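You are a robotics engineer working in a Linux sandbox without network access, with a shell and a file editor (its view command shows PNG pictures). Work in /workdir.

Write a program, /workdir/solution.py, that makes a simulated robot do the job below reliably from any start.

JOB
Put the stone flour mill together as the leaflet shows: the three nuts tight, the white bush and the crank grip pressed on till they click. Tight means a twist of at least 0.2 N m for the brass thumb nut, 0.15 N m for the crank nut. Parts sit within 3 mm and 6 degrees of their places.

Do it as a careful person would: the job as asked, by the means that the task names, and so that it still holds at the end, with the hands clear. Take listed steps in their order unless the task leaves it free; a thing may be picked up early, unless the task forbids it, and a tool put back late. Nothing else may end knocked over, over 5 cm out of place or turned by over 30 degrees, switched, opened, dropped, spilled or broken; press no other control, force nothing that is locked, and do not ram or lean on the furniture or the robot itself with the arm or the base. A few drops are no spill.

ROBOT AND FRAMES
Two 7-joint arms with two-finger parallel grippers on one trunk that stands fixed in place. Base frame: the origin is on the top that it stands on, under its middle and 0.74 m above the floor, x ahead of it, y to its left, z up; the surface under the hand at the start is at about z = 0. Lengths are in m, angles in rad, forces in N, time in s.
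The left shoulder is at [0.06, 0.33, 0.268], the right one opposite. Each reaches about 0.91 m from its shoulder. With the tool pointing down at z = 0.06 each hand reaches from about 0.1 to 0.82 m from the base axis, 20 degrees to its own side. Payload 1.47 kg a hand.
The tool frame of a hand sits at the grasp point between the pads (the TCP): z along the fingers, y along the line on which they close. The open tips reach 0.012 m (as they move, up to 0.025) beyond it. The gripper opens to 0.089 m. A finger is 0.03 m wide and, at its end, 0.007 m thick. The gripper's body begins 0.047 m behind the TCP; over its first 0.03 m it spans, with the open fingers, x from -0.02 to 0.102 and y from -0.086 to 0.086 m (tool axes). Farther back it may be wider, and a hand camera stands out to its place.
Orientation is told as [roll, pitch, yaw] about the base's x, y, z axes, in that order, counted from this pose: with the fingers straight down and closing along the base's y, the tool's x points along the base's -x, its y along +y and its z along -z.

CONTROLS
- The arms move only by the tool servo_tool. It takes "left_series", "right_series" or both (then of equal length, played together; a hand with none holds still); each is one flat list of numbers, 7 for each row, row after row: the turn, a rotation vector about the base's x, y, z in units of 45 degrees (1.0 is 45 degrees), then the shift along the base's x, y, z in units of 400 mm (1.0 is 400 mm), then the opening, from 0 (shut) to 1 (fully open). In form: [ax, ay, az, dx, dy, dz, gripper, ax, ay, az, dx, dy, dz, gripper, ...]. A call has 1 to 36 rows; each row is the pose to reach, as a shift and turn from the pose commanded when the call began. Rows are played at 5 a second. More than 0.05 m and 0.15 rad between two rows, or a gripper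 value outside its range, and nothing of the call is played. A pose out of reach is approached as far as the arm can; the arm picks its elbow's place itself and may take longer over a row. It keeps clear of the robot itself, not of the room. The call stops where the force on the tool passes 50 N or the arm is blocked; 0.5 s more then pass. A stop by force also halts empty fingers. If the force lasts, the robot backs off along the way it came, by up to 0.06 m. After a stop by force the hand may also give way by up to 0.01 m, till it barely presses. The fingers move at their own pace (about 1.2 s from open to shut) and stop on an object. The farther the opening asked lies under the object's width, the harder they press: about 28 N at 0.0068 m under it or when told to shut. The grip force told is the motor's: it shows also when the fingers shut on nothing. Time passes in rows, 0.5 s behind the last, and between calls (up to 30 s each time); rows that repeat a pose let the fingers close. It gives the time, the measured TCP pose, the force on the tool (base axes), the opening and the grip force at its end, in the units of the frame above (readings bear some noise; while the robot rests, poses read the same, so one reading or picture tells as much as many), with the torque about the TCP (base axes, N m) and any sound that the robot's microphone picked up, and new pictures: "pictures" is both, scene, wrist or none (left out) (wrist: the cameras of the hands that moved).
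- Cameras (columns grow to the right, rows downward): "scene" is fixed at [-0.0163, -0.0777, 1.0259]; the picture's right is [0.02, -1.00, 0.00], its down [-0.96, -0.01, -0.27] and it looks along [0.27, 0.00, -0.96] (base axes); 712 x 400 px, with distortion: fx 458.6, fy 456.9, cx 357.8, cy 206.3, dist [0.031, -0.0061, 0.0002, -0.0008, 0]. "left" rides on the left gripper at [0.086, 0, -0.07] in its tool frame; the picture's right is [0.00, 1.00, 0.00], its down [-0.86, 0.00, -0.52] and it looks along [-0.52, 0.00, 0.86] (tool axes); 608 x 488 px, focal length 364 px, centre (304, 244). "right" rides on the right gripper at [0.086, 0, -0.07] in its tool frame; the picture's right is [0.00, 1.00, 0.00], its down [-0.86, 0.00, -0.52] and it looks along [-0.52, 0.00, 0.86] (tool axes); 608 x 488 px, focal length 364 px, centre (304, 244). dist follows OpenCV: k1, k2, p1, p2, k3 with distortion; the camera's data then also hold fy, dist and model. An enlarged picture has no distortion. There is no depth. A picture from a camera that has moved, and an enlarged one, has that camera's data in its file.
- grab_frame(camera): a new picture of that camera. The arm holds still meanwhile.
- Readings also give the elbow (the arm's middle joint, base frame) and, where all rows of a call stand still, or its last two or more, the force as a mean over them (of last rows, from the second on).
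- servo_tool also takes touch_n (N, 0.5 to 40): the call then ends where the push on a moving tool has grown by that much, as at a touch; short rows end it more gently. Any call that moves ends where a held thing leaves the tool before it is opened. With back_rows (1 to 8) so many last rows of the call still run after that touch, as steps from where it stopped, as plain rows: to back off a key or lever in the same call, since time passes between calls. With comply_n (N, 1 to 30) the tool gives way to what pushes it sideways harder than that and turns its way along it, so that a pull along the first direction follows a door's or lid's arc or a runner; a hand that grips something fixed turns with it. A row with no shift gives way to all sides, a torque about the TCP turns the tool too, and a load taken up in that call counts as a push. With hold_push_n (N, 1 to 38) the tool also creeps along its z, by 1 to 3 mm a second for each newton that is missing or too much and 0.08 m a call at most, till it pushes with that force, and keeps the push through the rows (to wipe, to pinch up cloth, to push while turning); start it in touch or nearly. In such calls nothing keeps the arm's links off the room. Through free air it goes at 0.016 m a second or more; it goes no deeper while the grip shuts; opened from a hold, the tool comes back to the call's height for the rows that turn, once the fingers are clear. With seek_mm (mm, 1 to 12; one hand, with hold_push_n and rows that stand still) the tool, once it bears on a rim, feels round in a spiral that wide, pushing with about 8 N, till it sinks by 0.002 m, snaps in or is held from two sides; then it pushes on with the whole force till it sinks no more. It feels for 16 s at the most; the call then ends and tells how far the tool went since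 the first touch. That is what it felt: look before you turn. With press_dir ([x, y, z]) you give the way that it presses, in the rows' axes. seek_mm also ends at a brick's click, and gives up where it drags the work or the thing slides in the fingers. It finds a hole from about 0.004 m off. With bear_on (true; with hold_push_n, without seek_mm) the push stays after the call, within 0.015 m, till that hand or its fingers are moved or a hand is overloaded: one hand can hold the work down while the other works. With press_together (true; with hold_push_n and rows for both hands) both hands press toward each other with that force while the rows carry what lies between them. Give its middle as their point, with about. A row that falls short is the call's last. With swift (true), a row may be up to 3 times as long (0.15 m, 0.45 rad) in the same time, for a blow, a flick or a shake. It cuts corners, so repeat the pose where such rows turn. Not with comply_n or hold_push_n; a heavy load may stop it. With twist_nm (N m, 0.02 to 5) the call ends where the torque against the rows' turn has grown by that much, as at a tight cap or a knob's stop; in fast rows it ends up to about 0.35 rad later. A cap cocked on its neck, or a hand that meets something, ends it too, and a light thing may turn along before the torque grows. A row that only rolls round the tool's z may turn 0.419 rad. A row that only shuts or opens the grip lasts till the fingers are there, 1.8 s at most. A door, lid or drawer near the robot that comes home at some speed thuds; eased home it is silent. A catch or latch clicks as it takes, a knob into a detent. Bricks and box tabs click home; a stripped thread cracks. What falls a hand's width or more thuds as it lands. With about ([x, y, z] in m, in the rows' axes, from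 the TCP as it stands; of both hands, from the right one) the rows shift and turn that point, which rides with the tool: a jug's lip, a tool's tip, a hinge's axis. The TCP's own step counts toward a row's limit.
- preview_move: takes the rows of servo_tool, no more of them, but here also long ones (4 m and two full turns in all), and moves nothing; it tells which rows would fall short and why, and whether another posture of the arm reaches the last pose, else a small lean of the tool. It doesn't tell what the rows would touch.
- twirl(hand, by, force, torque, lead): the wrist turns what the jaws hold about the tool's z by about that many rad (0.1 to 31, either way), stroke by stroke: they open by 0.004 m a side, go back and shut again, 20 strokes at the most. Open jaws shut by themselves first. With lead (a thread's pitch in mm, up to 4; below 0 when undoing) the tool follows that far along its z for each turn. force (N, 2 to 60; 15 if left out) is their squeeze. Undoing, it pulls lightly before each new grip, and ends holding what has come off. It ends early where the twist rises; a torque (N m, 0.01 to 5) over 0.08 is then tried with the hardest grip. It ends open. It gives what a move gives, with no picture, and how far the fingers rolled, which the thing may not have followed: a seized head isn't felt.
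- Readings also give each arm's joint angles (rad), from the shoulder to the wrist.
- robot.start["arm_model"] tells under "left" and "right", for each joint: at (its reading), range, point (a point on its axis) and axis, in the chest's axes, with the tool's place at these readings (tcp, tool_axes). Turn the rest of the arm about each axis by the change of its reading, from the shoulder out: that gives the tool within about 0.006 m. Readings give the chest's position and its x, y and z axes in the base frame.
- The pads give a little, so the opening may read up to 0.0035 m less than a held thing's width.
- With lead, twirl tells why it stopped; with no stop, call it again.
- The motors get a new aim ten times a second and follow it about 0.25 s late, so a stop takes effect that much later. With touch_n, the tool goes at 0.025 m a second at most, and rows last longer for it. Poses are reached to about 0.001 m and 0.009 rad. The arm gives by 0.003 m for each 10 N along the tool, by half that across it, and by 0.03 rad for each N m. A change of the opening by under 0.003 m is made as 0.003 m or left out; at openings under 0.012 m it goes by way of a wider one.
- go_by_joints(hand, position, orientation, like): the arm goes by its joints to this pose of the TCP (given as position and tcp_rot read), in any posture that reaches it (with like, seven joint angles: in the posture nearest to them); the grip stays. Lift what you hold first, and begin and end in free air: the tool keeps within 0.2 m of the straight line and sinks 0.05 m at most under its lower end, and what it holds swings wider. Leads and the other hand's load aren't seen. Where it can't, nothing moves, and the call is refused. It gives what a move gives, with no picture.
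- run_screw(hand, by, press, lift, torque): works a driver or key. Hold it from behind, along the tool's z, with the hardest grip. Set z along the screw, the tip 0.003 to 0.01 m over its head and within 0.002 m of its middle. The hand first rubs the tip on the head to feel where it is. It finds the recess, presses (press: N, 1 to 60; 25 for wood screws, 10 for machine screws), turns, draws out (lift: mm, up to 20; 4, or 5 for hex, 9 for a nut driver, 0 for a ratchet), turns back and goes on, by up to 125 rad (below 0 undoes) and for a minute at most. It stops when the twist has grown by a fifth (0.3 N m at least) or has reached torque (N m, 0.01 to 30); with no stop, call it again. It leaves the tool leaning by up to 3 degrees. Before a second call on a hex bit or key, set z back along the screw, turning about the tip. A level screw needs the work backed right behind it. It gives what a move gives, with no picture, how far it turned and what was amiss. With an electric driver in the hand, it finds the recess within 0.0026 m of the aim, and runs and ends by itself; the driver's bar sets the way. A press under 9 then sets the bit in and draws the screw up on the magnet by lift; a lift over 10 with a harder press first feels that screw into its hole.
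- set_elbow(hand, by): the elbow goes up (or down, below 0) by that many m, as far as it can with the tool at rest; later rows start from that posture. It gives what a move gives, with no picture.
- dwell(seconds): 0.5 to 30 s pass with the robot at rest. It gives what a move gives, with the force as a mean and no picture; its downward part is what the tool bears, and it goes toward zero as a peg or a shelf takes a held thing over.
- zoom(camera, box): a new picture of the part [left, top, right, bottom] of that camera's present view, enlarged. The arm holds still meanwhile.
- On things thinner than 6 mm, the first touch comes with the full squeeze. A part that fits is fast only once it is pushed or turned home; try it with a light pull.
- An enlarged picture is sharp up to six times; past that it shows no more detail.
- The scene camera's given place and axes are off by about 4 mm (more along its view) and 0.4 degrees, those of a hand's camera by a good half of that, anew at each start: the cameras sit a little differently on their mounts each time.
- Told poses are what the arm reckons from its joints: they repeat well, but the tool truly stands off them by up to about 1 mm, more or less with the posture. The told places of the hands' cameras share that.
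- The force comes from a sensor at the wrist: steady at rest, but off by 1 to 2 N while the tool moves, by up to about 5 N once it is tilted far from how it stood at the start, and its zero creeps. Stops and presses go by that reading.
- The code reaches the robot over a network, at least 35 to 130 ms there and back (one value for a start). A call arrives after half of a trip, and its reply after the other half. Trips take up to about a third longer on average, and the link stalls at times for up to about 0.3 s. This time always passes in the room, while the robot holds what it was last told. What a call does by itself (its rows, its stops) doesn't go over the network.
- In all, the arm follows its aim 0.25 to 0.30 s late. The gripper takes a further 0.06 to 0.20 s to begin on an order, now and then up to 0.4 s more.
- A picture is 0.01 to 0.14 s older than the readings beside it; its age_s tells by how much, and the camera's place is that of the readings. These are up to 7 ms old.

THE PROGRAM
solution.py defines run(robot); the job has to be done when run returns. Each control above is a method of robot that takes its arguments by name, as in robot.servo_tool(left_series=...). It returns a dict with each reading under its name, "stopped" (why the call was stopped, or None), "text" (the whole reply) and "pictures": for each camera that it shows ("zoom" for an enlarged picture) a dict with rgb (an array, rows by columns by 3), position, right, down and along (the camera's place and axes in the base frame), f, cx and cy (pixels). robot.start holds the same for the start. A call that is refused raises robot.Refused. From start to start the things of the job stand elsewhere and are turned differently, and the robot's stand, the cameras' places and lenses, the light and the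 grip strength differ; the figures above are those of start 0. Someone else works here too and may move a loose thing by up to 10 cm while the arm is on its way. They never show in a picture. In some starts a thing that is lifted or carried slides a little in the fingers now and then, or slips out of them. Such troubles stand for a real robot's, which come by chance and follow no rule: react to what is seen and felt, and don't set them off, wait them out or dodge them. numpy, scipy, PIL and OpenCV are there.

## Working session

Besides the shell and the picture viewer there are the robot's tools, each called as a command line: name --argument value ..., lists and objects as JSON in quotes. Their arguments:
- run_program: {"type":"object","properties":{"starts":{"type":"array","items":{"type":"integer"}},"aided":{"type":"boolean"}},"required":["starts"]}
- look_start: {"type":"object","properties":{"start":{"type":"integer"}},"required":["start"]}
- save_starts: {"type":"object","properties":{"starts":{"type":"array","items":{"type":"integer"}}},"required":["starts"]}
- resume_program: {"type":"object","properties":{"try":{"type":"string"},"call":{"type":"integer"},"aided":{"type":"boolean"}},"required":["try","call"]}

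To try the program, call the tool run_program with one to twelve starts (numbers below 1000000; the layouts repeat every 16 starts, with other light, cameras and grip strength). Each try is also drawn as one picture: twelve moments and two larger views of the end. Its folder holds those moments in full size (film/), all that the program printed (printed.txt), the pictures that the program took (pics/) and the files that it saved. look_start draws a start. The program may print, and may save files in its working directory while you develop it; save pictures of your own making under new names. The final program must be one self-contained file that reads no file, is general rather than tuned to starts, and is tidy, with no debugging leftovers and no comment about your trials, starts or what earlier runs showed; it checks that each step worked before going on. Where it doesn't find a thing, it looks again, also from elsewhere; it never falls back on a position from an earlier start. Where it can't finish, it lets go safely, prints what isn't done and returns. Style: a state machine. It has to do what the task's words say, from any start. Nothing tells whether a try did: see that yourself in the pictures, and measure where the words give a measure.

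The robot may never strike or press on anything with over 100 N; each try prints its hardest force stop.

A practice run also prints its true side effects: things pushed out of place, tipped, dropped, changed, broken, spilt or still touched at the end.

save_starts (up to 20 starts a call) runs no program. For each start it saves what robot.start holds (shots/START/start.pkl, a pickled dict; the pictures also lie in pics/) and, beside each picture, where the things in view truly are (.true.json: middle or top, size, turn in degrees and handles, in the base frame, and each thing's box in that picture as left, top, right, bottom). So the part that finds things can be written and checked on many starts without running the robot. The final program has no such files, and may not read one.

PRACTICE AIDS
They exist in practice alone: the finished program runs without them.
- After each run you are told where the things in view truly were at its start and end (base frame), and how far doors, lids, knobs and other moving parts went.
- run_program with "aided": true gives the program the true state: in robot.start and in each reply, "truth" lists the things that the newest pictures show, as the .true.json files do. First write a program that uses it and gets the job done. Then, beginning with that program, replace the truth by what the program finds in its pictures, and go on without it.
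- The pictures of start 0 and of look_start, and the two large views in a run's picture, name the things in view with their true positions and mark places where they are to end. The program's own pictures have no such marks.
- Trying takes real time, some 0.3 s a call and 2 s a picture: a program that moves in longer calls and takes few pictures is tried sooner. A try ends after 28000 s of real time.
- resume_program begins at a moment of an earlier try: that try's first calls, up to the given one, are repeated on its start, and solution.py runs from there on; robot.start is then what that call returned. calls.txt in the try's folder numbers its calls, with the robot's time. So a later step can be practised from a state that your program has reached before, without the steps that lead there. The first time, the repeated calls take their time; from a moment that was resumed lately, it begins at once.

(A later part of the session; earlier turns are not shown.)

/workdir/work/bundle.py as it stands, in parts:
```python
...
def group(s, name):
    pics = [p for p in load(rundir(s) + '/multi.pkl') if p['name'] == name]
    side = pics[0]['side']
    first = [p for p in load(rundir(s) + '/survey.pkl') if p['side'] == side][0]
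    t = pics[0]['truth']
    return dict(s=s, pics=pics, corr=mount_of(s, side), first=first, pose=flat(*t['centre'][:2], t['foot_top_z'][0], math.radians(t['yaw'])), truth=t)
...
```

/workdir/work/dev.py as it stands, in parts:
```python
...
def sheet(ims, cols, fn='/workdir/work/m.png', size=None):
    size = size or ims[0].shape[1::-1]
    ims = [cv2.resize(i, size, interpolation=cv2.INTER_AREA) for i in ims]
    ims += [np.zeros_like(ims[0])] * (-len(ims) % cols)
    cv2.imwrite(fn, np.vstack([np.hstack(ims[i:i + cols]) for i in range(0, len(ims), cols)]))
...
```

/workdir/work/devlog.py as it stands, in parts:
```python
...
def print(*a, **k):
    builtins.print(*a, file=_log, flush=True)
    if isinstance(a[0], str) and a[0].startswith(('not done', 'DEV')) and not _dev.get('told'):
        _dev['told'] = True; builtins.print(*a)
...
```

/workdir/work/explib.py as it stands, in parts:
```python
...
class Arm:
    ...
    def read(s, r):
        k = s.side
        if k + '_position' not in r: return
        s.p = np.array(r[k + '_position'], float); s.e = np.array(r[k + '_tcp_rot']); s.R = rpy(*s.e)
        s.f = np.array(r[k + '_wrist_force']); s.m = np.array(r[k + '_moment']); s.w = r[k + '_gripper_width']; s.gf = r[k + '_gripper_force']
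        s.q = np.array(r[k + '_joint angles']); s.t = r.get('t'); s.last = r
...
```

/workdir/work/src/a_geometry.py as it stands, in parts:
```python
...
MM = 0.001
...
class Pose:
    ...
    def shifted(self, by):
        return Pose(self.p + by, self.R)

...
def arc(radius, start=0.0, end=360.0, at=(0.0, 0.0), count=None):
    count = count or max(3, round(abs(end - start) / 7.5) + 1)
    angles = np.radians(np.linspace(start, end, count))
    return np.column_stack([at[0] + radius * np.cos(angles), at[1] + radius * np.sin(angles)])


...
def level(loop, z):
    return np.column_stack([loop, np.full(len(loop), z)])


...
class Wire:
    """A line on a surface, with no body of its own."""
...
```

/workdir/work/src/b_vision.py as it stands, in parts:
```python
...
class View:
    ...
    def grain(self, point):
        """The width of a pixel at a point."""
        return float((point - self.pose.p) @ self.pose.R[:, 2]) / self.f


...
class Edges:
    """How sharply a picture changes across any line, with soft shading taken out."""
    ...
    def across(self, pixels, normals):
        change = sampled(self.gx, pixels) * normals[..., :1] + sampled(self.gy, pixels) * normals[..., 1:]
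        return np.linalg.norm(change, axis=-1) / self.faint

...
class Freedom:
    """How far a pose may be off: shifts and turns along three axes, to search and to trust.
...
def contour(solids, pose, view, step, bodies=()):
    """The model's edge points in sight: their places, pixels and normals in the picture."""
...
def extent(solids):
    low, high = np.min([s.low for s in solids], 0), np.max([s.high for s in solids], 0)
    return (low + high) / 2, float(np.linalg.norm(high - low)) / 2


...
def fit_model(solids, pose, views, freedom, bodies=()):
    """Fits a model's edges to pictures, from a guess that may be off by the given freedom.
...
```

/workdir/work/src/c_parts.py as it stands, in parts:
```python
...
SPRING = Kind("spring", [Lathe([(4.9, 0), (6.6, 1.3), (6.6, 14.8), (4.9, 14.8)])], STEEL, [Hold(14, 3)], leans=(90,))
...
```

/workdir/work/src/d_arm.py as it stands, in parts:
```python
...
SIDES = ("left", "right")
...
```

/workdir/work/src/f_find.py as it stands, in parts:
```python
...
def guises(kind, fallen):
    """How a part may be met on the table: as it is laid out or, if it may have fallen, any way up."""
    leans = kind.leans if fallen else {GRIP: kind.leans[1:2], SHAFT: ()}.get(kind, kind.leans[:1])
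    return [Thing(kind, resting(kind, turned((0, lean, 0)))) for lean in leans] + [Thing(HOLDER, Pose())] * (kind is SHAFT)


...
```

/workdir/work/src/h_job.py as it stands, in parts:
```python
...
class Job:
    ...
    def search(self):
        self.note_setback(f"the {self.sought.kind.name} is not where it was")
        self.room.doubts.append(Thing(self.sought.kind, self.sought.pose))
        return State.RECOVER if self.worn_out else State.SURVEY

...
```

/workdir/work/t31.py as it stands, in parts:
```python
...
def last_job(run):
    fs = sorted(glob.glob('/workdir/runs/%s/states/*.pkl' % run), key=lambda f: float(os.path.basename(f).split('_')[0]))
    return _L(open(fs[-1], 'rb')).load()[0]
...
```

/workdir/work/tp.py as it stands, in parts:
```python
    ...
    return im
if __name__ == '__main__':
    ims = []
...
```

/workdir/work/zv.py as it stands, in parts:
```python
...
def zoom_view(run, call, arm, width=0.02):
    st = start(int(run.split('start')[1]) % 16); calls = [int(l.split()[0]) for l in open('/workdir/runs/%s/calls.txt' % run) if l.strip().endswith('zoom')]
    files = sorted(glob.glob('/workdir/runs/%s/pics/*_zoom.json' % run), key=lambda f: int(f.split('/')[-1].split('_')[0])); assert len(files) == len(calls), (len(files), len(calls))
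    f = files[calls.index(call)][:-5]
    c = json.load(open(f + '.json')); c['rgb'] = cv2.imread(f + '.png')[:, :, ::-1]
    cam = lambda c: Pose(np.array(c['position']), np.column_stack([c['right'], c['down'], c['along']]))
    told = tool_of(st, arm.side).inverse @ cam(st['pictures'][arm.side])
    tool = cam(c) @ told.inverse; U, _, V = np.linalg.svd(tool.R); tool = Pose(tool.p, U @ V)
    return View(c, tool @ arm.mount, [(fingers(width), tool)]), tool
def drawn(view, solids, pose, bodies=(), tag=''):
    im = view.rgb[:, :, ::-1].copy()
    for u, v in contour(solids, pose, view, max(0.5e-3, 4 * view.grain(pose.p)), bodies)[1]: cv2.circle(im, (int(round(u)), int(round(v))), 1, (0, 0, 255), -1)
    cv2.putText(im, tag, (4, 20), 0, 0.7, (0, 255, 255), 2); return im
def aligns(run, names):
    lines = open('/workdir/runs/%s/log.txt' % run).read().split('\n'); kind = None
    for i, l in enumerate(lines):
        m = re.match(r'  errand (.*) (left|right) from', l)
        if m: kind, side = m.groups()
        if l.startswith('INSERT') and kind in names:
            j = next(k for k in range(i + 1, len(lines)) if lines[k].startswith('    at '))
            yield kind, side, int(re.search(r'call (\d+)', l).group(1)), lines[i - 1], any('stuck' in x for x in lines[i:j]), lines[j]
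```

View /workdir/work/m.png

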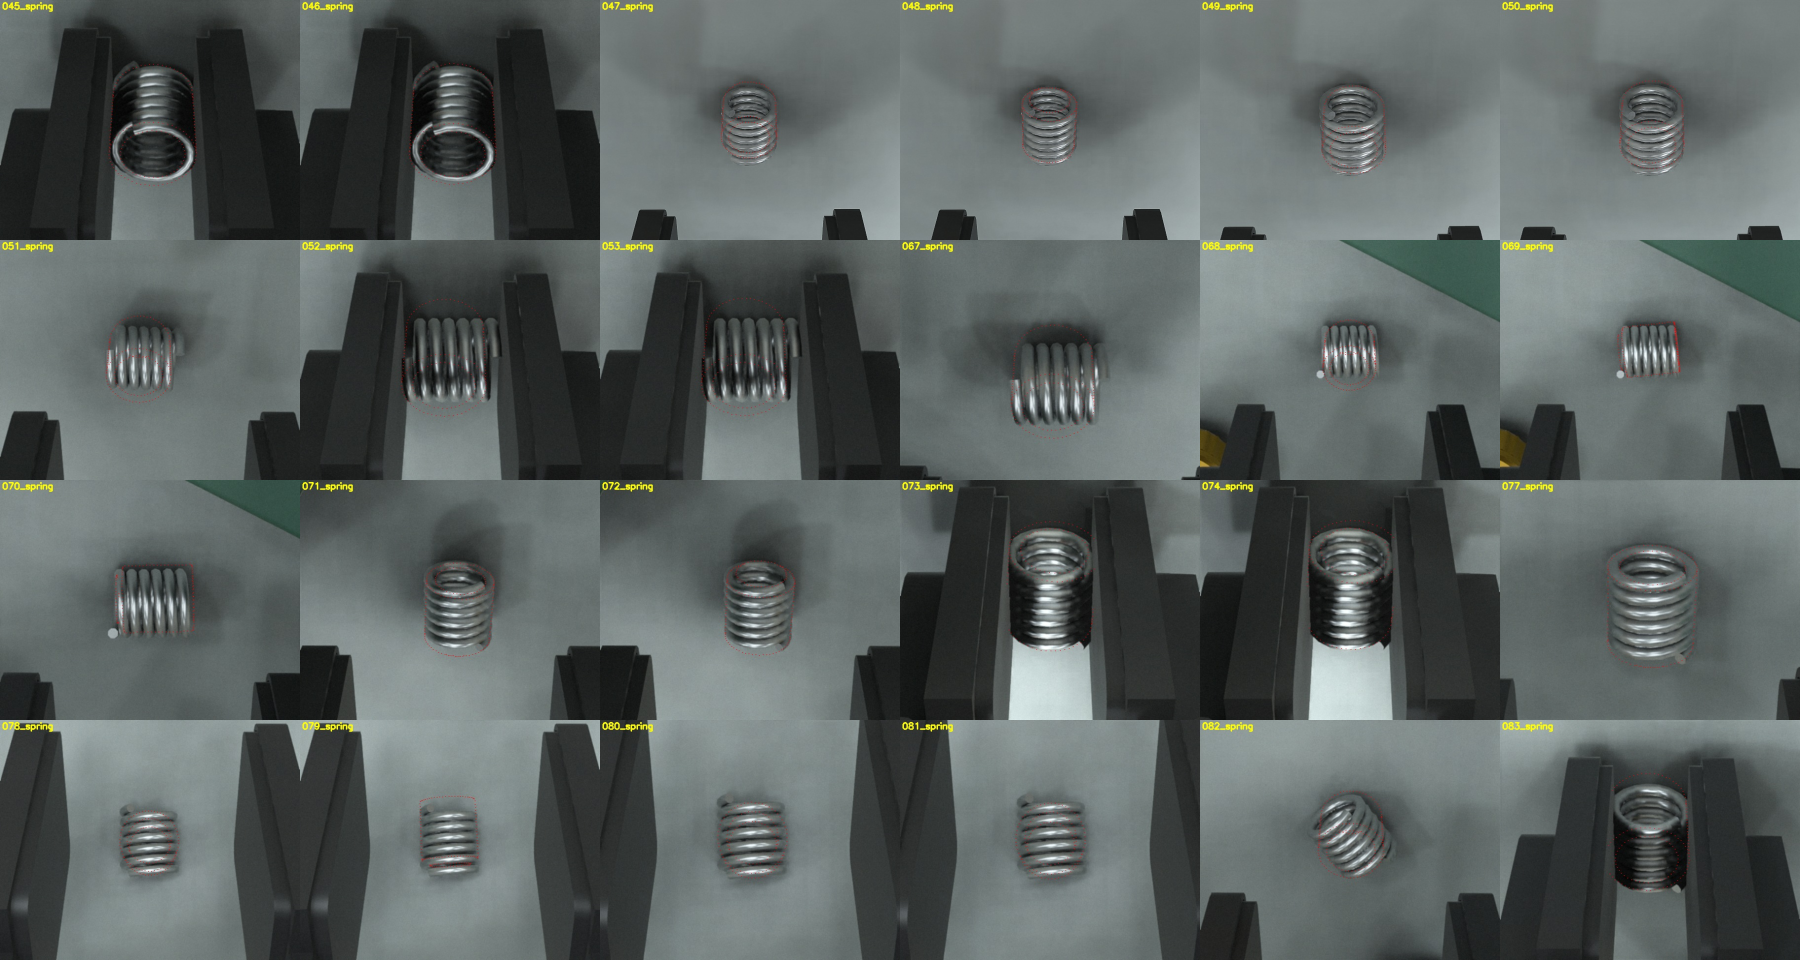

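```bash
cd /workdir/work; cat src/b_vision.py; sed -n 95,276p src/a_geometry.py
```

```text
# ---------------------------------------------------------------- fitting models to pictures

class View:
    """A picture with its camera, and the bodies that ride in front of that camera."""

    def __init__(self, picture, pose, bodies=()):
        self.pose = pose
        self.rgb = np.ascontiguousarray(picture["rgb"], np.uint8)
        self.f = float(picture["f"])
        self.centre = np.array([picture["cx"], picture["cy"]], float) - 0.5
        self.size = np.array(self.rgb.shape[1::-1])
        self.bodies = list(bodies)

    def project(self, points):
        q = (np.asarray(points) - self.pose.p) @ self.pose.R
        return q[..., :2] * (self.f / np.maximum(q[..., 2:], 1e-3)) + self.centre

    def rays(self, pixels):
        q = (np.asarray(pixels, float) - self.centre) / self.f
        return np.concatenate([q, np.ones_like(q[..., :1])], -1) @ self.pose.R.T

    def on_level(self, pixels, z):
        rays = self.rays(pixels)
        return self.pose.p + rays * ((z - self.pose.p[2]) / np.minimum(rays[..., 2:], -1e-6))

    def shows(self, pixels, margin=3):
        return np.all((pixels >= margin) & (pixels < self.size - 1 - margin), axis=-1)

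    def cut(self, points, margin):
        """The part of the picture round some points."""
        pixels, pad = self.project(points), margin / abs(self.grain(np.mean(points, axis=0)))
        low = np.clip(pixels.min(0) - pad, 0, self.size - 16).astype(int)
        high = np.clip(pixels.max(0) + pad, low + 16, self.size).astype(int)
        cx, cy = self.centre + 0.5 - low
        return View({"rgb": self.rgb[low[1]:high[1], low[0]:high[0]], "f": self.f, "cx": cx, "cy": cy},
                    self.pose, self.bodies)

    def grain(self, point):
        """The width of a pixel at a point."""
        return float((point - self.pose.p) @ self.pose.R[:, 2]) / self.f


def sampled(image, pixels):
    grid = np.asarray(pixels, np.float32)
    values = cv2.remap(image, grid.reshape(len(grid), -1, 2), None, cv2.INTER_LINEAR,
                       borderMode=cv2.BORDER_REPLICATE)
    return values.reshape(grid.shape[:-1] + image.shape[2:])


class Edges:
    """How sharply a picture changes across any line, with soft shading taken out."""

    def __init__(self, rgb, blur):
        tone = np.log(rgb.astype(np.float32) + 40)
        band = cv2.GaussianBlur(tone, (0, 0), blur) - cv2.GaussianBlur(tone, (0, 0), 3 * blur)
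        self.gx, self.gy = (cv2.Sobel(band, -1, *d, scale=blur / 8) for d in ((1, 0), (0, 1)))
        noise = float(np.median(np.linalg.norm(self.gx[::4, ::4], axis=-1)))
        self.faint = max(3.5 * noise, 0.008)

    def across(self, pixels, normals):
        change = sampled(self.gx, pixels) * normals[..., :1] + sampled(self.gy, pixels) * normals[..., 1:]
        return np.linalg.norm(change, axis=-1) / self.faint

    def fan(self, count):
        """The clearness (0 to 1) of edges at every pixel, for so many directions of the normal."""
        xx, yy, xy = (np.einsum("ijk,ijk->ij", a, b) / self.faint ** 2
                      for a, b in ((self.gx, self.gx), (self.gy, self.gy), (self.gx, self.gy)))
        layers = []
        for angle in np.arange(count) * math.pi / count:
            c, s = math.cos(angle), math.sin(angle)
            across = c * c * xx + s * s * yy + 2 * c * s * xy
            strength = np.sqrt(np.maximum(2 * across - xx - yy, 0))
            layers.append(strength / (strength + 2.0))
        return np.array(layers, np.float32)


@dataclass
class Freedom:
    """How far a pose may be off: shifts and turns along three axes, to search and to trust.
    The turns are about the model's middle unless a pivot is given."""
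    search: tuple
    spread: tuple
    turns: tuple = ((0.0, 0.0, 0.0),)
    axes: np.ndarray = field(default_factory=lambda: np.eye(3))
    pivot: np.ndarray = None


@dataclass
class Fit:
    pose: Pose
    share: float
    count: int

    @property
    def seen(self):
        return self.share > 0.33 and self.count >= 25

    @property
    def evidence(self):
        """How many more of the model's edge points were found than a wrong model finds."""
        return self.count * (self.share - 0.4)


def contour(solids, pose, view, step, bodies=()):
    """The model's edge points in sight: their places, pixels and normals in the picture."""
    pieces = [piece for solid in solids for piece in solid.edges(pose.inverse(view.pose.p), step)]
    points = pose(np.vstack([piece[0] for piece in pieces]))
    ways = np.vstack([piece[1] for piece in pieces]) @ pose.R.T
    pixels = view.project(points)
    runs = view.project(points + 0.1 * MM * ways) - pixels
    keep = view.shows(pixels) & (np.linalg.norm(runs, axis=1) > 0.02 * MM / view.grain(pose.p))
    keep[keep] = ~hidden(points[keep], view.pose.p, [(solids, pose), *bodies, *view.bodies])
    return points[keep], pixels[keep], unit(runs[keep])[:, ::-1] * (1, -1)


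def flow(view, points, directions):
    """How the pixels of points move per metre along directions."""
    still = view.project(points)
    return np.stack([(view.project(points + 1e-5 * d) - still) / 1e-5 for d in directions], axis=-1)


def extent(solids):
    low, high = np.min([s.low for s in solids], 0), np.max([s.high for s in solids], 0)
    return (low + high) / 2, float(np.linalg.norm(high - low)) / 2


def search_pose(solids, pose, view, freedom, bodies, cell):
    """The pose, out of a grid of shifts and the given turns, that the picture's edges bear out best;
    in doubt, the one with the smaller shift."""
    middle, radius = extent(solids)
    pivot = middle if freedom.pivot is None else freedom.pivot
    shrink = min(1.0, view.grain(pose(middle)) / (0.7 * cell))
    size = np.maximum(np.round(view.size * shrink).astype(int), 8)
    fan = Edges(cv2.resize(view.rgb, tuple(size), interpolation=cv2.INTER_AREA), 1.0).fan(8)
    ranges = [np.arange(-round(r / cell), round(r / cell) + 1) * cell for r in freedom.search]
    shifts = np.stack(np.meshgrid(*ranges), -1).reshape(-1, 3)
    best = (-1.0, pose)
    for turn in freedom.turns:
        R = turned(freedom.axes @ turn) @ pose.R
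        trial = Pose(pose(pivot) - R @ pivot, R)
        points, pixels, normals = contour(solids, trial, view, max(radius / 14, MM), bodies)
        if len(points) < 12:
            continue
        layer = np.round(np.arctan2(normals[:, 1], normals[:, 0]) * 8 / math.pi).astype(int) % 8
        moves = flow(view, points, freedom.axes.T)
        for chunk in np.array_split(shifts, len(shifts) // 800 + 1):
            at = ((pixels[..., None] + moves @ chunk.T + 0.5) * (size / view.size)[:, None]).astype(np.int32)
            rows, columns = np.clip(at[:, 1], 0, size[1] - 1), np.clip(at[:, 0], 0, size[0] - 1)
            scores = fan[layer[:, None], rows, columns].mean(0) - 0.004 * np.linalg.norm(chunk, axis=1) / MM
            if scores.max() > best[0]:
                best = (scores.max(), trial.shifted(freedom.axes @ chunk[scores.argmax()]))
    return best[1]


def nearest_edges(edges, pixels, normals, reach):
    """For each point, the offset (pixels) to the likeliest edge across it, and that edge's clearness."""
    offsets = np.arange(-math.ceil(reach) - 1, math.ceil(reach) + 1.1, 0.5)
    strength = edges.across(pixels[:, None] + offsets[:, None] * normals[:, None], normals[:, None])
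    before, here, after = strength[:, :-2], strength[:, 1:-1], strength[:, 2:]
    peaks = (here >= before) & (here > after)
    worth = peaks * here / (here + 2.0) * np.exp(-(offsets[1:-1] / reach) ** 2)
    i, j = np.arange(len(pixels)), worth.argmax(1)
    bend = np.minimum(before[i, j] - 2 * here[i, j] + after[i, j], -1e-6)
    fine = np.clip(0.5 * (before[i, j] - after[i, j]) / bend, -0.5, 0.5)
    return offsets[j + 1] + 0.5 * fine, peaks[i, j] * here[i, j] ** 2 / (here[i, j] ** 2 + 1)


def fit_model(solids, pose, views, freedom, bodies=()):
    """Fits a model's edges to pictures, from a guess that may be off by the given freedom.
    In a direction that the edges leave open, it keeps the place of the guess."""
    middle, radius = extent(solids)
    pivot = middle if freedom.pivot is None else freedom.pivot
    anchor = pose(pivot)
    if any(freedom.search) or len(freedom.turns) > 1:
        pose = search_pose(solids, pose, views[0], freedom, bodies, max(0.5 * MM, views[0].grain(pose.p)))
    guess = pose
    spread = np.maximum(np.array(freedom.spread, float), 1e-7)
    maps = [Edges(view.rgb, float(np.clip(0.1 * MM / view.grain(pose(middle)), 0.8, 1.4))) for view in views]
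    share, count = 0.0, 0
    for reach in (0.8 * MM, 0.6 * MM, 0.4 * MM, 0.3 * MM, 0.25 * MM, 0.25 * MM):
        rows, misses, weights, hits = [], [], [], []
        for view, edges in zip(views, maps):
            points, pixels, normals = contour(solids, pose, view, max(radius / 35, 0.4 * MM), bodies)
            if len(points) < 12:
                continue
            grain = view.grain(pose(middle))
            span = max(reach / grain, 1.5)
            offsets, clearness = nearest_edges(edges, pixels, normals, span)
            levers = points - pose(pivot)
            motions = [*freedom.axes.T, *(np.cross(axis, levers) for axis in freedom.axes.T)]
            rows.append(np.einsum("nk,nkj->nj", normals, flow(view, points, motions)))
            misses.append(offsets)
            scatter = max(0.5, 0.04 * MM / grain) * math.sqrt(max(len(points) / 40, 1))
            weights.append(clearness / (1 + (2.5 * offsets / span) ** 2) / scatter ** 2)
            hits.append((clearness > 0.5) & (np.abs(offsets) < 0.7 * span))
        if not rows:
            return Fit(guess, 0.0, 0)
        J, miss, weight, hit = map(np.concatenate, (rows, misses, weights, hits))
        off = np.concatenate([pose(pivot) - anchor, turn_of(pose.R @ guess.R.T)])
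        off = (off.reshape(2, 3) @ freedom.axes).ravel()
        step = np.linalg.solve(J.T @ (J * weight[:, None]) + np.diag(spread ** -2),
                               J.T @ (weight * miss) - off / spread ** 2)
        R = turned(freedom.axes @ step[3:]) @ pose.R
        pose = Pose(pose(pivot) + freedom.axes @ step[:3] - R @ pivot, R)
        share, count = float(hit.mean()), len(hit)
    return Fit(pose, share, count)

    def advanced(self, by):
        return Pose(self.p + by * self.R[:, 2], self.R)

    def angle_to(self, other):
        return math.acos(min(max((np.sum(self.R * other.R) - 1) / 2, -1), 1))

    def spun(self, angle, around=None):
        """Turned about the vertical through a point (its own origin if none is given)."""
        around = self.p if around is None else around
        return Pose(around + about_z(angle) @ (self.p - around), about_z(angle) @ self.R)


def flat(x, y, z=0.0, yaw=0.0):
    return Pose((x, y, z), about_z(yaw))


def drawn_out(pose, by):
    return pose.shifted(-by * pose.R[:, 1])


# ---------------------------------------------------------------- solids (sizes in mm)

def arc(radius, start=0.0, end=360.0, at=(0.0, 0.0), count=None):
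    count = count or max(3, round(abs(end - start) / 7.5) + 1)
    angles = np.radians(np.linspace(start, end, count))
    return np.column_stack([at[0] + radius * np.cos(angles), at[1] + radius * np.sin(angles)])


def hexagon(across_flats):
    return arc(across_flats / math.sqrt(3), 30, 390, count=7)


def rectangle(x0, x1, y0, y1, corner=0.0):
    if not corner:
        return np.array([(x1, y1), (x0, y1), (x0, y0), (x1, y0)], float)
    centres = [(x1 - corner, y1 - corner), (x0 + corner, y1 - corner),
               (x0 + corner, y0 + corner), (x1 - corner, y0 + corner)]
    return np.vstack([arc(corner, 90 * i, 90 * i + 90, c, 5) for i, c in enumerate(centres)])


def along(points, step, closed=True):
    """Evenly spaced points and directions on a polyline."""
    points = np.vstack([points, points[:1]]) if closed else np.asarray(points)
    legs = np.diff(points, axis=0)
    ends = np.concatenate([[0.0], np.cumsum(np.linalg.norm(legs, axis=1))])
    count = max(1, round(ends[-1] / step))
    marks = (np.arange(count) + 0.5) * ends[-1] / count
    leg = np.clip(np.searchsorted(ends, marks) - 1, 0, len(legs) - 1)
    ways = unit(legs[leg])
    return points[leg] + ways * (marks - ends[leg])[:, None], ways


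def level(loop, z):
    return np.column_stack([loop, np.full(len(loop), z)])


class Stencil:
    """Tells which points of a plane lie well within an outline that may have holes."""
    CELL = 0.15 * MM

    def __init__(self, loops):
        self.low = loops[0].min(0) - 3 * self.CELL
        size = np.ceil((loops[0].max(0) - self.low) / self.CELL).astype(int) + 4
        image = np.zeros(size[::-1], np.uint8)
        for i, loop in enumerate(loops):
            corners = np.round(((loop - self.low) / self.CELL - 0.5) * 16).astype(np.int32)
            cv2.fillPoly(image, [corners], int(i == 0), shift=4)
        self.image = cv2.erode(image, np.ones((3, 3), np.uint8)).astype(bool)

    def holds(self, a, b):
        rows, columns = self.image.shape
        i = np.clip((b - self.low[1]) / self.CELL, 0, rows - 1).astype(np.int32)
        j = np.clip((a - self.low[0]) / self.CELL, 0, columns - 1).astype(np.int32)
        return self.image[i, j]


class Lathe:
    """A solid of revolution: a closed profile of (radius, height), anticlockwise."""

    def __init__(self, profile, at=(0.0, 0.0)):
        self.profile = np.array(profile, float) * MM
        self.at = np.array([at[0], at[1], 0.0]) * MM
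        section = self.profile.copy()
        section[section[:, 0] == 0, 0] = -MM
        self.stencil = Stencil([section])
        radius = self.profile[:, 0].max()
        self.low = self.at + (-radius, -radius, self.profile[:, 1].min())
        self.high = self.at + (radius, radius, self.profile[:, 1].max())

    def holds(self, points):
        q = points - self.at
        return self.stencil.holds(np.hypot(q[..., 0], q[..., 1]), q[..., 2])

    def edges(self, eye, step):
        eye = eye - self.at
        bearing, distance = math.atan2(eye[1], eye[0]), math.hypot(eye[0], eye[1])
        for (r0, z0), (r1, z1) in zip(self.profile, np.roll(self.profile, -1, axis=0)):
            if r0 > 0:
                angles = np.linspace(0, TURN, max(12, round(TURN * r0 / step)), endpoint=False)
                c, s = np.cos(angles), np.sin(angles)
                yield self.at + level(np.column_stack([c, s]) * r0, z0), level(np.column_stack([-s, c]), 0.0)
            if r0 > 0 and z1 - z0 > 2 * MM:
                grazing = (r0 + (r1 - r0) / (z1 - z0) * (eye[2] - z0)) / max(distance, 1e-9)
                for side in (-1, 1) if abs(grazing) < 1 else ():
                    angle = bearing + side * math.acos(grazing)
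                    c, s = math.cos(angle), math.sin(angle)
                    yield along(self.at + [(r0 * c, r0 * s, z0), (r1 * c, r1 * s, z1)], step, False)


class Prism:
    """An outline with holes, drawn out between two heights."""

    def __init__(self, loops, z0, z1):
        self.loops = [np.array(loop, float) * MM for loop in loops]
        self.stencil = Stencil(self.loops)
        self.low = np.append(self.loops[0].min(0), z0 * MM)
        self.high = np.append(self.loops[0].max(0), z1 * MM)

    def holds(self, points):
        between = (points[..., 2] > self.low[2] + 0.1 * MM) & (points[..., 2] < self.high[2] - 0.1 * MM)
        return between & self.stencil.holds(points[..., 0], points[..., 1])

    def edges(self, eye, step):
        for loop in self.loops:
            yield along(level(loop, self.low[2]), step)
            yield along(level(loop, self.high[2]), step)
            if len(loop) <= 7:
                for x, y in loop[:6]:
                    yield along(np.array([(x, y, self.low[2]), (x, y, self.high[2])]), step, False)


class Wire:
    """A line on a surface, with no body of its own."""

    def __init__(self, points, closed=True):
        self.points, self.closed = np.array(points, float) * MM, closed
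        self.low, self.high = self.points.min(0), self.points.max(0)

    def holds(self, points):
        return np.zeros(points.shape[:-1], bool)

    def edges(self, eye, step):
        yield along(self.points, step, self.closed)


class Box:
    """A plain body that hides and obstructs, but has no edges to fit."""

    def __init__(self, x0, x1, y0, y1, z0, z1):
        self.low, self.high = np.sort(np.array([(x0, y0, z0), (x1, y1, z1)], float) * MM, axis=0)

    def holds(self, points):
        return np.ones(points.shape[:-1], bool)


def block(x0, x1, y0, y1, z0, z1):
    return Prism([rectangle(x0, x1, y0, y1)], z0, z1)


def tube(inner, outer, z0, z1, bevel=0.0, at=(0.0, 0.0)):
    """A tube or rod whose top is bevelled on the outside."""
    top = [(outer, z1 - bevel), (outer - bevel, z1)] if bevel else [(outer, z1)]
    return Lathe([(inner, z0), (outer, z0), *top, (inner, z1)], at)


def hidden(points, eye, bodies):
    """Which points are out of an eye's sight behind bodies, each a (solids, pose) pair."""
    out = np.zeros(len(points), bool)
    for solids, pose in bodies:
        local = pose.inverse(points)
        ways = unit(pose.inverse(eye) - local)
        slope = 1 / np.where(np.abs(ways) < 1e-9, 1e-9, ways)
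        for solid in solids:
            a, b = (solid.low - local) * slope, (solid.high - local) * slope
            enter, leave = np.maximum(np.minimum(a, b).max(1), 0.3 * MM), np.maximum(a, b).min(1)
            i = np.flatnonzero((leave > enter) & ~out)
            if len(i):
                share = np.linspace(0, 1, 40) ** 1.4
                depth = enter[i, None] + (leave - enter)[i, None] * share
                out[i] = solid.holds(local[i, None] + depth[..., None] * ways[i, None]).any(1)
    return out
```

```bash
cd /workdir/work; cat src/f_find.py
```

```text
# ---------------------------------------------------------------- finding things on the table

CLUTTER_TOP = 0.27


def tones(view):
    """A picture's lightness and hue on a log scale, and where it is even."""
    tone = cv2.GaussianBlur(np.log(view.rgb.astype(np.float32) + 20), (0, 0), 0.9)
    light = tone.mean(axis=2)
    slope = np.hypot(*(cv2.Sobel(light, -1, *d, scale=1 / 8) for d in ((1, 0), (0, 1))))
    return light, tone - light[..., None], slope < 0.012 + 2.2 * np.percentile(slope[::4, ::4], 30)


def patches(mask):
    """The connected patches of a mask, as labels and the size of each."""
    _, labels, stats, _ = cv2.connectedComponentsWithStats(mask.astype(np.uint8), connectivity=4)
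    return labels, stats[:, cv2.CC_STAT_AREA] * (np.arange(len(stats)) > 0)


def table_grey(views):
    """The table's lightness and hue as one camera shows them: those of the largest even, grey patch."""
    greys = []
    for light, hue, even in map(tones, views):
        labels, sizes = patches(even & (light > 4.2) & (np.abs(hue).max(axis=2) < 0.16))
        patch = labels == sizes.argmax()
        greys.append([np.median(light[patch]), *np.median(hue[patch], axis=0)])
    return np.median(greys, axis=0)


class Shot:
    """A wide view of the table: where it shows bare table, and all colours as they differ from the table's.
    The robot's own links, given as points, are never taken for table."""

    def __init__(self, view, grey, links=()):
        light, hue, even = tones(view)
        light, hue = light - grey[0], hue - grey[1:].astype(np.float32)
        plain = (even & (np.linalg.norm(hue, axis=2) < 0.025) & (light > -0.7) & (light < 0.35)).astype(np.uint8)
        for point in links:
            if view.grain(point) > 0.05 / view.f:
                cv2.circle(plain, np.round(view.project(point)).astype(int).tolist(), int(0.07 / view.grain(point)), 0, -1)
        grain = view.pose.p[2] / view.f
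        gap = cv2.getStructuringElement(cv2.MORPH_ELLIPSE, (1 + 2 * round(5 * MM / grain),) * 2)
        labels, sizes = patches(cv2.morphologyEx(plain, cv2.MORPH_OPEN, gap))
        self.view, self.bare = view, (sizes * grain ** 2 > 0.004)[labels].astype(np.uint8)
        light -= np.median(light[self.bare > 0]) if self.bare.any() else 0.0
        self.colours = np.dstack([light, hue[..., 0], hue[..., 2]]).astype(np.float16)

    def colour_of(self, thing):
        pixels = self.view.project(thing.corners)
        low, high = np.maximum(pixels.min(0), 0), np.minimum(pixels.max(0), self.view.size - 1)
        grid = np.stack(np.meshgrid(*np.linspace(low, high, 22).T), -1).reshape(-1, 2)
        on_it = hidden(self.view.on_level(grid, -MM), self.view.pose.p, [(thing.kind.solids, thing.pose)])
        columns, rows = np.round(grid[on_it] if on_it.any() else grid).astype(int).T
        return np.median(self.colours[rows, columns].astype(float), axis=0)

    def sight_of(self, thing):
        """The share of a part that is in the picture and clear of the fingers."""
        points, view = np.vstack([thing.corners, (thing.corners + thing.middle) / 2]), self.view
        return np.mean(view.shows(view.project(points), 0) & ~hidden(points, view.pose.p, view.bodies))

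    def sees_through(self, thing):
        pixel = self.view.project(thing.middle)
        return bool(self.view.shows(pixel) and self.bare[int(pixel[1]), int(pixel[0])])

    def confirm(self, agreed):
        """Keeps only the bare patches that other pictures bear out in good part."""
        labels, sizes = patches(self.bare)
        self.bare &= (np.bincount(labels.ravel(), agreed.ravel()) > 0.25 * sizes)[labels]

    def forget(self, thing):
        """Counts a part, with the shadow round it, as bare table, unless something else hides it."""
        near, round_it = np.zeros((2, *self.bare.shape), np.uint8)
        for outline in outlines(thing.kind, thing.pose, self.view.project):
            for mask, width in ((near, 0.018), (round_it, 0.05)):
                cv2.fillPoly(mask, [outline], 1)
                cv2.polylines(mask, [outline], True, 1, max(1, int(width / max(self.view.grain(thing.pose.p), 1e-4))))
        if 3 * np.sum(self.bare[round_it > near]) > np.sum(round_it > near):
            self.bare |= near


def outlines(kind, pose, project):
    """Polygons that together cover a part in a picture or on a map."""
    for solid in kind.solids:
        if not isinstance(solid, Wire):
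            pixels = np.round(project(pose(solid_points(solid)))).astype(np.int32)
            is_plate = isinstance(solid, Prism) and solid.high[2] < 0.01 and abs(pose.R[2, 2]) > 0.9
            yield from np.split(pixels, 2) if is_plate else [cv2.convexHull(pixels)]


class Chart:
    """A grid over the table; rows run along y and columns along x."""

    def __init__(self, cell):
        self.cell, self.low = cell, np.array([-0.04, -0.84])
        self.size = [round(0.88 / cell), round(1.68 / cell)]

    def place(self, columns, rows):
        return self.low[0] + self.cell * columns, self.low[1] + self.cell * rows

    def warp(self, view, z):
        """The mapping from a picture to the grid, laid at this height."""
        pixels = (view.size * np.array([(0.3, 0.3), (0.7, 0.3), (0.7, 0.7), (0.3, 0.7)])).astype(np.float32)
        cells = (view.on_level(pixels, z)[:, :2] - self.low) / self.cell
        return cv2.getPerspectiveTransform(pixels, cells.astype(np.float32))

    def empty(self, shots, z):
        """How many pictures see through each cell, at this height, to bare table."""
        return sum(cv2.warpPerspective(shot.bare, self.warp(shot.view, z), self.size, flags=cv2.INTER_NEAREST)
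                   for shot in shots)


def guises(kind, fallen):
    """How a part may be met on the table: as it is laid out or, if it may have fallen, any way up."""
    leans = kind.leans if fallen else {GRIP: kind.leans[1:2], SHAFT: ()}.get(kind, kind.leans[:1])
    return [Thing(kind, resting(kind, turned((0, lean, 0)))) for lean in leans] + [Thing(HOLDER, Pose())] * (kind is SHAFT)


def candidates(guise, known, shots, chart):
    """The places where an island in the bare table, less the known things, has about the outline of a part;
    the likeliest first."""
    kind, body = guise.kind, max(guise.kind.solids, key=lambda solid: np.prod(solid.high - solid.low))
    filled = np.float32(chart.empty(shots, 0.7 * guise.pose(solid_points(body))[:, 2].max()) == 0)
    for thing in known:
        for outline in outlines(thing.kind, thing.pose, lambda points: (points[:, :2] - chart.low) / chart.cell):
            cv2.fillPoly(filled, [outline], 0.0)
            cv2.polylines(filled, [outline], True, 0.0, 3)
    half = int((extent(kind.solids)[1] + 0.016) / chart.cell)
    poses = [guise.pose.spun(yaw, 0 * UP) for yaw in np.arange(0, guise.period - 0.01, TURN / 24)]
    poses = poses if guise.period > SIXTH else [guise.pose]
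    score, which = np.zeros_like(filled), np.zeros(filled.shape, np.uint8)
    for number, pose in enumerate(poses):
        shape = np.zeros((2 * half + 1,) * 2, np.uint8)
        for outline in outlines(kind, pose, lambda points: points[:, :2] / chart.cell + half):
            cv2.fillPoly(shape, [outline], 1)
        outside = cv2.distanceTransform(1 - shape, cv2.DIST_L2, 3) * chart.cell
        core, rim = outside <= 2.5 * MM, (outside > 6 * MM) & (outside < 14 * MM)
        match = cv2.filter2D(filled, -1, (core / core.sum() - rim / rim.sum()).astype(np.float32))
        which[match > score], score = number, np.maximum(score, match)
    while score.max() > 0.3:
        _, peak, _, (column, row) = cv2.minMaxLoc(score)
        cv2.circle(score, (column, row), int(0.016 / chart.cell), 0.0, -1)
        yield peak, Thing(kind, poses[which[row, column]].shifted((*chart.place(column, row), 0)))


def likeness(thing, shots):
    """Sets a candidate's place right, and tells how well the nearest pictures bear out its edges and colour."""
    kind = thing.kind
    shots = sorted((shot for shot in shots if shot.sight_of(thing) > 0.4),
                   key=lambda shot: np.linalg.norm(thing.middle - shot.view.pose.p) - shot.sight_of(thing))[:4]

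    def off_colour():
        misses = [kind.unlike(shot.colour_of(thing)) for shot in shots]
        return np.percentile(misses, 25) if shots else math.inf

    if off_colour() > 4:
        return 0.0
    turns = np.radians(range(-12, 13, 3) if thing.period > SIXTH else (0,))
    spread = (5 * MM, 5 * MM, 0, 0, 0, 0.1 * (len(turns) > 1))
    freedom = Freedom((9 * MM, 9 * MM, 0), spread, [(0, 0, turn) for turn in turns])
    views = [shot.view.cut(thing.corners, 0.02) for shot in shots]
    poses = [search_pose(kind.solids, thing.pose, view, freedom, (), view.grain(thing.pose.p)) for view in views]
    middles = np.array([pose(kind.middle) for pose in poses])
    scatter = np.linalg.norm(middles - np.median(middles, axis=0), axis=1)
    fit = fit_model(kind.solids, poses[scatter.argmin()], views, Freedom((0, 0, 0), spread))
    thing.pose = fit.pose
    return fit.share - 0.15 * max(off_colour() - 1, 0) - 0.02 * np.median(scatter) / MM - 0.15 / len(views)


def overlap(a, b):
    """Whether two things would have to share their ground."""
    hulls = [cv2.convexHull(np.float32(thing.pose(part_points(thing.kind))[:, :2] / MM)) for thing in (a, b)]
    return cv2.intersectConvexConvex(*hulls)[0] > 0.2 * min(map(cv2.contourArea, hulls))


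def proposals(kind, known, fallen, shots):
    """Candidates for a part, each with a score, leaving out what stands where known things do."""
    for guise in guises(kind, fallen):
        fresh = ((outline, thing) for outline, thing in candidates(guise, known, shots, Chart(2 * MM))
                 if not any(overlap(thing, other) for other in known))
        for outline, thing in itertools.islice(fresh, int(8 + 0.2 / extent(kind.solids)[1])):
            thing.stray = fallen and thing.kind not in (BASE, HOLDER)
            yield likeness(thing, shots) + 0.5 * outline - 0.03 * fallen * thing.pose.lean, thing


def find_parts(wanted, known, room, shots, least, fallen=False):
    """Shares the likely places out among the wanted parts. The kit's parts lie together, so what lies far from
    the rest counts for less; so do a place where a close look did not find the part, and one that something else
    has always taken up."""
    found = sorted(((score, kind, thing) for kind in dict.fromkeys(wanted)
                    for score, thing in proposals(kind, known + room.holders * (kind is not SHAFT), fallen, shots)
                    if score > least),
                   key=lambda entry: -entry[0])
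    if not found:
        return []
    centre = np.median([thing.middle for thing in known or [entry[2] for entry in found[:12]]], axis=0)
    places, worth, choices = [], np.zeros((len(wanted), len(found))), {}
    for score, kind, thing in found:
        score -= max(apart(thing.middle, centre) - 0.45, 0) + least
        score -= 0.15 * sum(other.kind is kind and apart(other.middle, thing.middle) < 0.012 for other in room.doubts)
        score -= 0.3 * (clearance(thing.middle[None], room.foreign or TRUNK) < 0)
        place = next((i for i, other in enumerate(places) if overlap(thing, other)), len(places))
        places += [thing] * (place == len(places))
        for row in (row for row, other in enumerate(wanted) if other is kind and score > worth[row, place]):
            worth[row, place], choices[row, place] = score, thing
    return [choices[pair] for pair in zip(*linear_sum_assignment(worth, maximize=True)) if pair in choices]


def lettered_way(base, shots):
    """The base's pose or its half turn, whichever has the bright lettering over the drawer's opening."""
    strip = level(np.mgrid[-40:41:2, -41:-28:2].reshape(2, -1).T, 47) * MM

    def brightness(pose):
        return sum(np.mean(sampled(shot.view.rgb, shot.view.project(pose(strip))))
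                   for shot in shots if shot.sight_of(base) > 0.9)

    return max((base.pose, base.pose.spun(math.pi)), key=brightness)


def camera_tilts(albums, things):
    """For each camera's album of shots, the small turn about the finger tips that makes them all agree on where
    the parts are. The parts are moved to those places."""
    tips, sightings = MOUNT.inverse((0, 0, tip_length(OPEN))), []
    freedom = Freedom((5 * MM, 5 * MM, 0), (5 * MM, 5 * MM, 0, 0, 0, 0))
    for (camera, album), (number, thing) in itertools.product(enumerate(albums), enumerate(things)):
        for view in (shot.view for shot in album if shot.sight_of(thing) == 1):
            fit = fit_model(thing.kind.solids, thing.pose, [view.cut(thing.corners, 0.012)], freedom)
            if fit.share > 0.5:
                sightings.append((camera, number, view.pose, view.pose.inverse(fit.pose(thing.kind.middle))))

    def unpack(values):
        turns, shifts = values[:6].reshape(2, 3) * 0.002, level(values[6:].reshape(-1, 2), 0) * 0.01
        return [Pose(tips - turned(turn) @ tips, turned(turn)) for turn in turns], shifts

    def misses(values):
        tilts, shifts = unpack(values)
        middles = [thing.middle + shift for thing, shift in zip(things, shifts)]
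        rays = [unit((pose @ tilts[camera]).inverse(middles[number])) - unit(seen)
                for camera, number, pose, seen in sightings]
        return np.concatenate([0.5 * values, np.ravel(rays) / 0.001])

    tilts, shifts = unpack(least_squares(misses, np.zeros(6 + 2 * len(things)), loss="soft_l1", ftol=1e-4).x)
    for thing, shift in zip(things, shifts):
        thing.pose = thing.pose.shifted(shift)
    return tilts


def map_room(room, shots):
    """Notes the bare table, and everything else that the pictures can't see through as columns of clutter."""
    chart = Chart(8 * MM)
    agreed = np.uint8(chart.empty(shots, 0.0) > 1)
    for shot in shots:
        shot.confirm(cv2.warpPerspective(agreed, chart.warp(shot.view, 0.0), shot.view.size.tolist(),
                                         flags=cv2.INTER_NEAREST | cv2.WARP_INVERSE_MAP))
        for thing in room.things:
            shot.forget(thing)
    labels, sizes = patches(chart.empty(shots, 0.0) > 0)
    x, y = chart.place(*np.meshgrid(*map(np.arange, chart.size)))
    cells = np.stack([x, y, 0 * x], axis=-1)
    room.floor = cells[::2, ::2][((labels == sizes.argmax()) & (x > 0.1))[::2, ::2]]
    known = [piece for thing in room.things + room.holders for piece in thing.columns] or TRUNK
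    standing = np.array([gaps(row, known)[0].min(axis=1) > 0.012 for row in cells]) & (x > 0.06)
    heights = np.zeros_like(x)
    for foot in (np.zeros(2), *(arm.shoulder for arm in room.arms)):
        standing &= np.hypot(x - foot[0], y - foot[1]) > 0.11
    for z in np.arange(4 * MM, CLUTTER_TOP, 0.02):
        standing &= chart.empty(shots, z) == 0
        heights[standing] = z + 0.02
    room.clutter = [column(room.floor[:, 0].max() + 0.11, 0, 1, half=(0.1, 1))]
    for i, strip in enumerate(heights.T):
        for top, run in itertools.groupby(enumerate(strip), key=lambda cell: cell[1]):
            rows = [row for row, _ in run]
            if top:
                half = np.array([1, len(rows)]) * chart.cell / 2
                room.clutter.append(column(*chart.place(i, np.mean(rows)), top, half=tuple(half)))
    room.foreign = room.foreign or room.clutter
```

```bash
cd /workdir/work; cat dev.py | head -40; cat > t61.py <<'EOF'
from zv import *
def zooms(run):
    return [int(l.split()[0]) for l in open('/workdir/runs/%s/calls.txt' % run) if l.strip().endswith('zoom')]
def locates(run, name):
    """(call of the first zoom in LOCATE, arm side, place)"""
    lines = open('/workdir/runs/%s/log.txt' % run).read().split('\n'); zs = zooms(run); out = []
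    for i, l in enumerate(lines):
        m = re.match(r'  errand (.*) (left|right) from \[(.*?)\]', l)
        if m and m.group(1) == name and lines[i + 1].startswith('LOCATE') or m and m.group(1) == name and lines[i + 2].startswith('LOCATE'):
            l2 = lines[i + 1] if lines[i + 1].startswith('LOCATE') else lines[i + 2]
            c = int(re.search(r'call (\d+)', l2).group(1)); z = next((z for z in zs if z > c), None)
            if z and z < c + 12: out.append((z, m.group(2), np.array(m.group(3).split(), float) * MM))
    return out
coil = lambda r=6.62, zs=np.arange(2.4, 14, 2.35): [Wire(level(arc(r), z)) for z in zs]
def guise_fits(solids, kind, view, at):
    out = []
    for guise in (g for g in guises(kind, True) if g.kind is kind):
        turns = [(0, 0, yaw) for yaw in np.arange(0, guise.period or 0.01, 2 * MM / extent(kind.solids)[1])]
        freedom = Freedom((10 * MM, 10 * MM, 0), (5 * MM, 5 * MM, 0, 0, 0, 0.1 * bool(guise.period)), turns)
        fit = fit_model(solids, guise.pose.shifted(at * (1, 1, 0)), [view], freedom)
        out.append(fit)
    return out
def keen(solids, pose, view):
    pts, px, nm = contour(solids, pose, view, 0.4 * MM)
    e = Edges(view.rgb, float(np.clip(0.15 * MM / view.grain(pose.p), 0.8, 2)))
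    offs = np.linspace(-0.3, 0.3, 5) * MM / view.grain(pose.p); P = px[:, None] + offs[:, None] * nm[:, None]
    a, b = (e.across(P, n[:, None]) for n in (nm, nm[:, ::-1] * (1, -1)))
    a, b = (a ** 2).sum(1), (b ** 2).sum(1)
    return np.mean((a - 3 * b) / (a + 3 * b + 5))
if __name__ == '__main__':
    ims = []
    for run in ('039_start104', '039_start107', '039_start109', '039_start110', '039_start111', '039_start115'):
        job = last_job(run)
        for z, side, at in locates(run, 'spring'):
            view, tool = zoom_view(run, z, job.arms[SIDES.index(side)], 0.03); row = []
            for solids in (SPRING.solids, SPRING.solids + coil()):
                fits = guise_fits(solids, SPRING, view, at)
                row.append(' '.join('%.2f/%3d/%5.2f' % (f.share, f.count, keen(solids, f.pose, view)) for f in fits))
            print(len(ims), run[-3:], z, ' | '.join(row))
            ims.append(drawn(view, solids, max(fits, key=lambda f: keen(solids, f.pose, view)).pose, tag=str(len(ims))))
    sheet(ims, 7, size=(260, 209))
EOF
python3 t61.py
```

```text
import glob, pickle, json, os, time
_src = os.path.join(os.path.dirname(os.path.abspath(__file__)), 'src')
for _f in sorted(glob.glob(_src + '/*.py')):
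    exec(compile(open(_f).read(), _f, 'exec'))
np.set_printoptions(precision=3, suppress=True, linewidth=170)
def load(f): return pickle.load(open(f, 'rb'))
def start(s): return load(f'/workdir/shots/{s}/start.pkl')
def tool_of(r, side): return Pose(r[side + '_position'], Rotation.from_euler('xyz', r[side + '_tcp_rot']).as_matrix() @ np.diag([-1., 1, -1]))
def draw(view, solids, pose, bodies=(), im=None, colour=(0, 0, 255), step=0.7e-3, up=1, gamma=1.0):
    if im is None:
        im = view.rgb[:, :, ::-1].copy()
        if gamma != 1: im = (255 * (im / 255.) ** gamma).astype(np.uint8)
        im = cv2.resize(im, None, fx=up, fy=up, interpolation=cv2.INTER_CUBIC)
    for u, v in (contour(solids, pose, view, step, bodies)[1] + 0.5) * up - 0.5:
        im[int(round(v)), int(round(u))] = colour
        if up > 1: im[int(round(v)), int(round(u)) - 1] = colour
    return im
def sheet(ims, cols, fn='/workdir/work/m.png', size=None):
    size = size or ims[0].shape[1::-1]
    ims = [cv2.resize(i, size, interpolation=cv2.INTER_AREA) for i in ims]
    ims += [np.zeros_like(ims[0])] * (-len(ims) % cols)
    cv2.imwrite(fn, np.vstack([np.hstack(ims[i:i + cols]) for i in range(0, len(ims), cols)]))
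def pic_view(path):
    j = json.load(open(path + '.json')); j['rgb'] = cv2.imread(path + '.png')[:, :, ::-1]
    return told_view(j)
def told_view(j):
    R = np.array([j['right'], j['down'], j['along']], float).T
    u, _, vt = np.linalg.svd(R)
    return View(j, Pose(j['position'], u @ vt))Traceback (most recent call last):
  File "/workdir/work/t61.py", line 33, in <module>
    job = last_job(run)
          ^^^^^^^^
NameError: name 'last_job' is not defined
```

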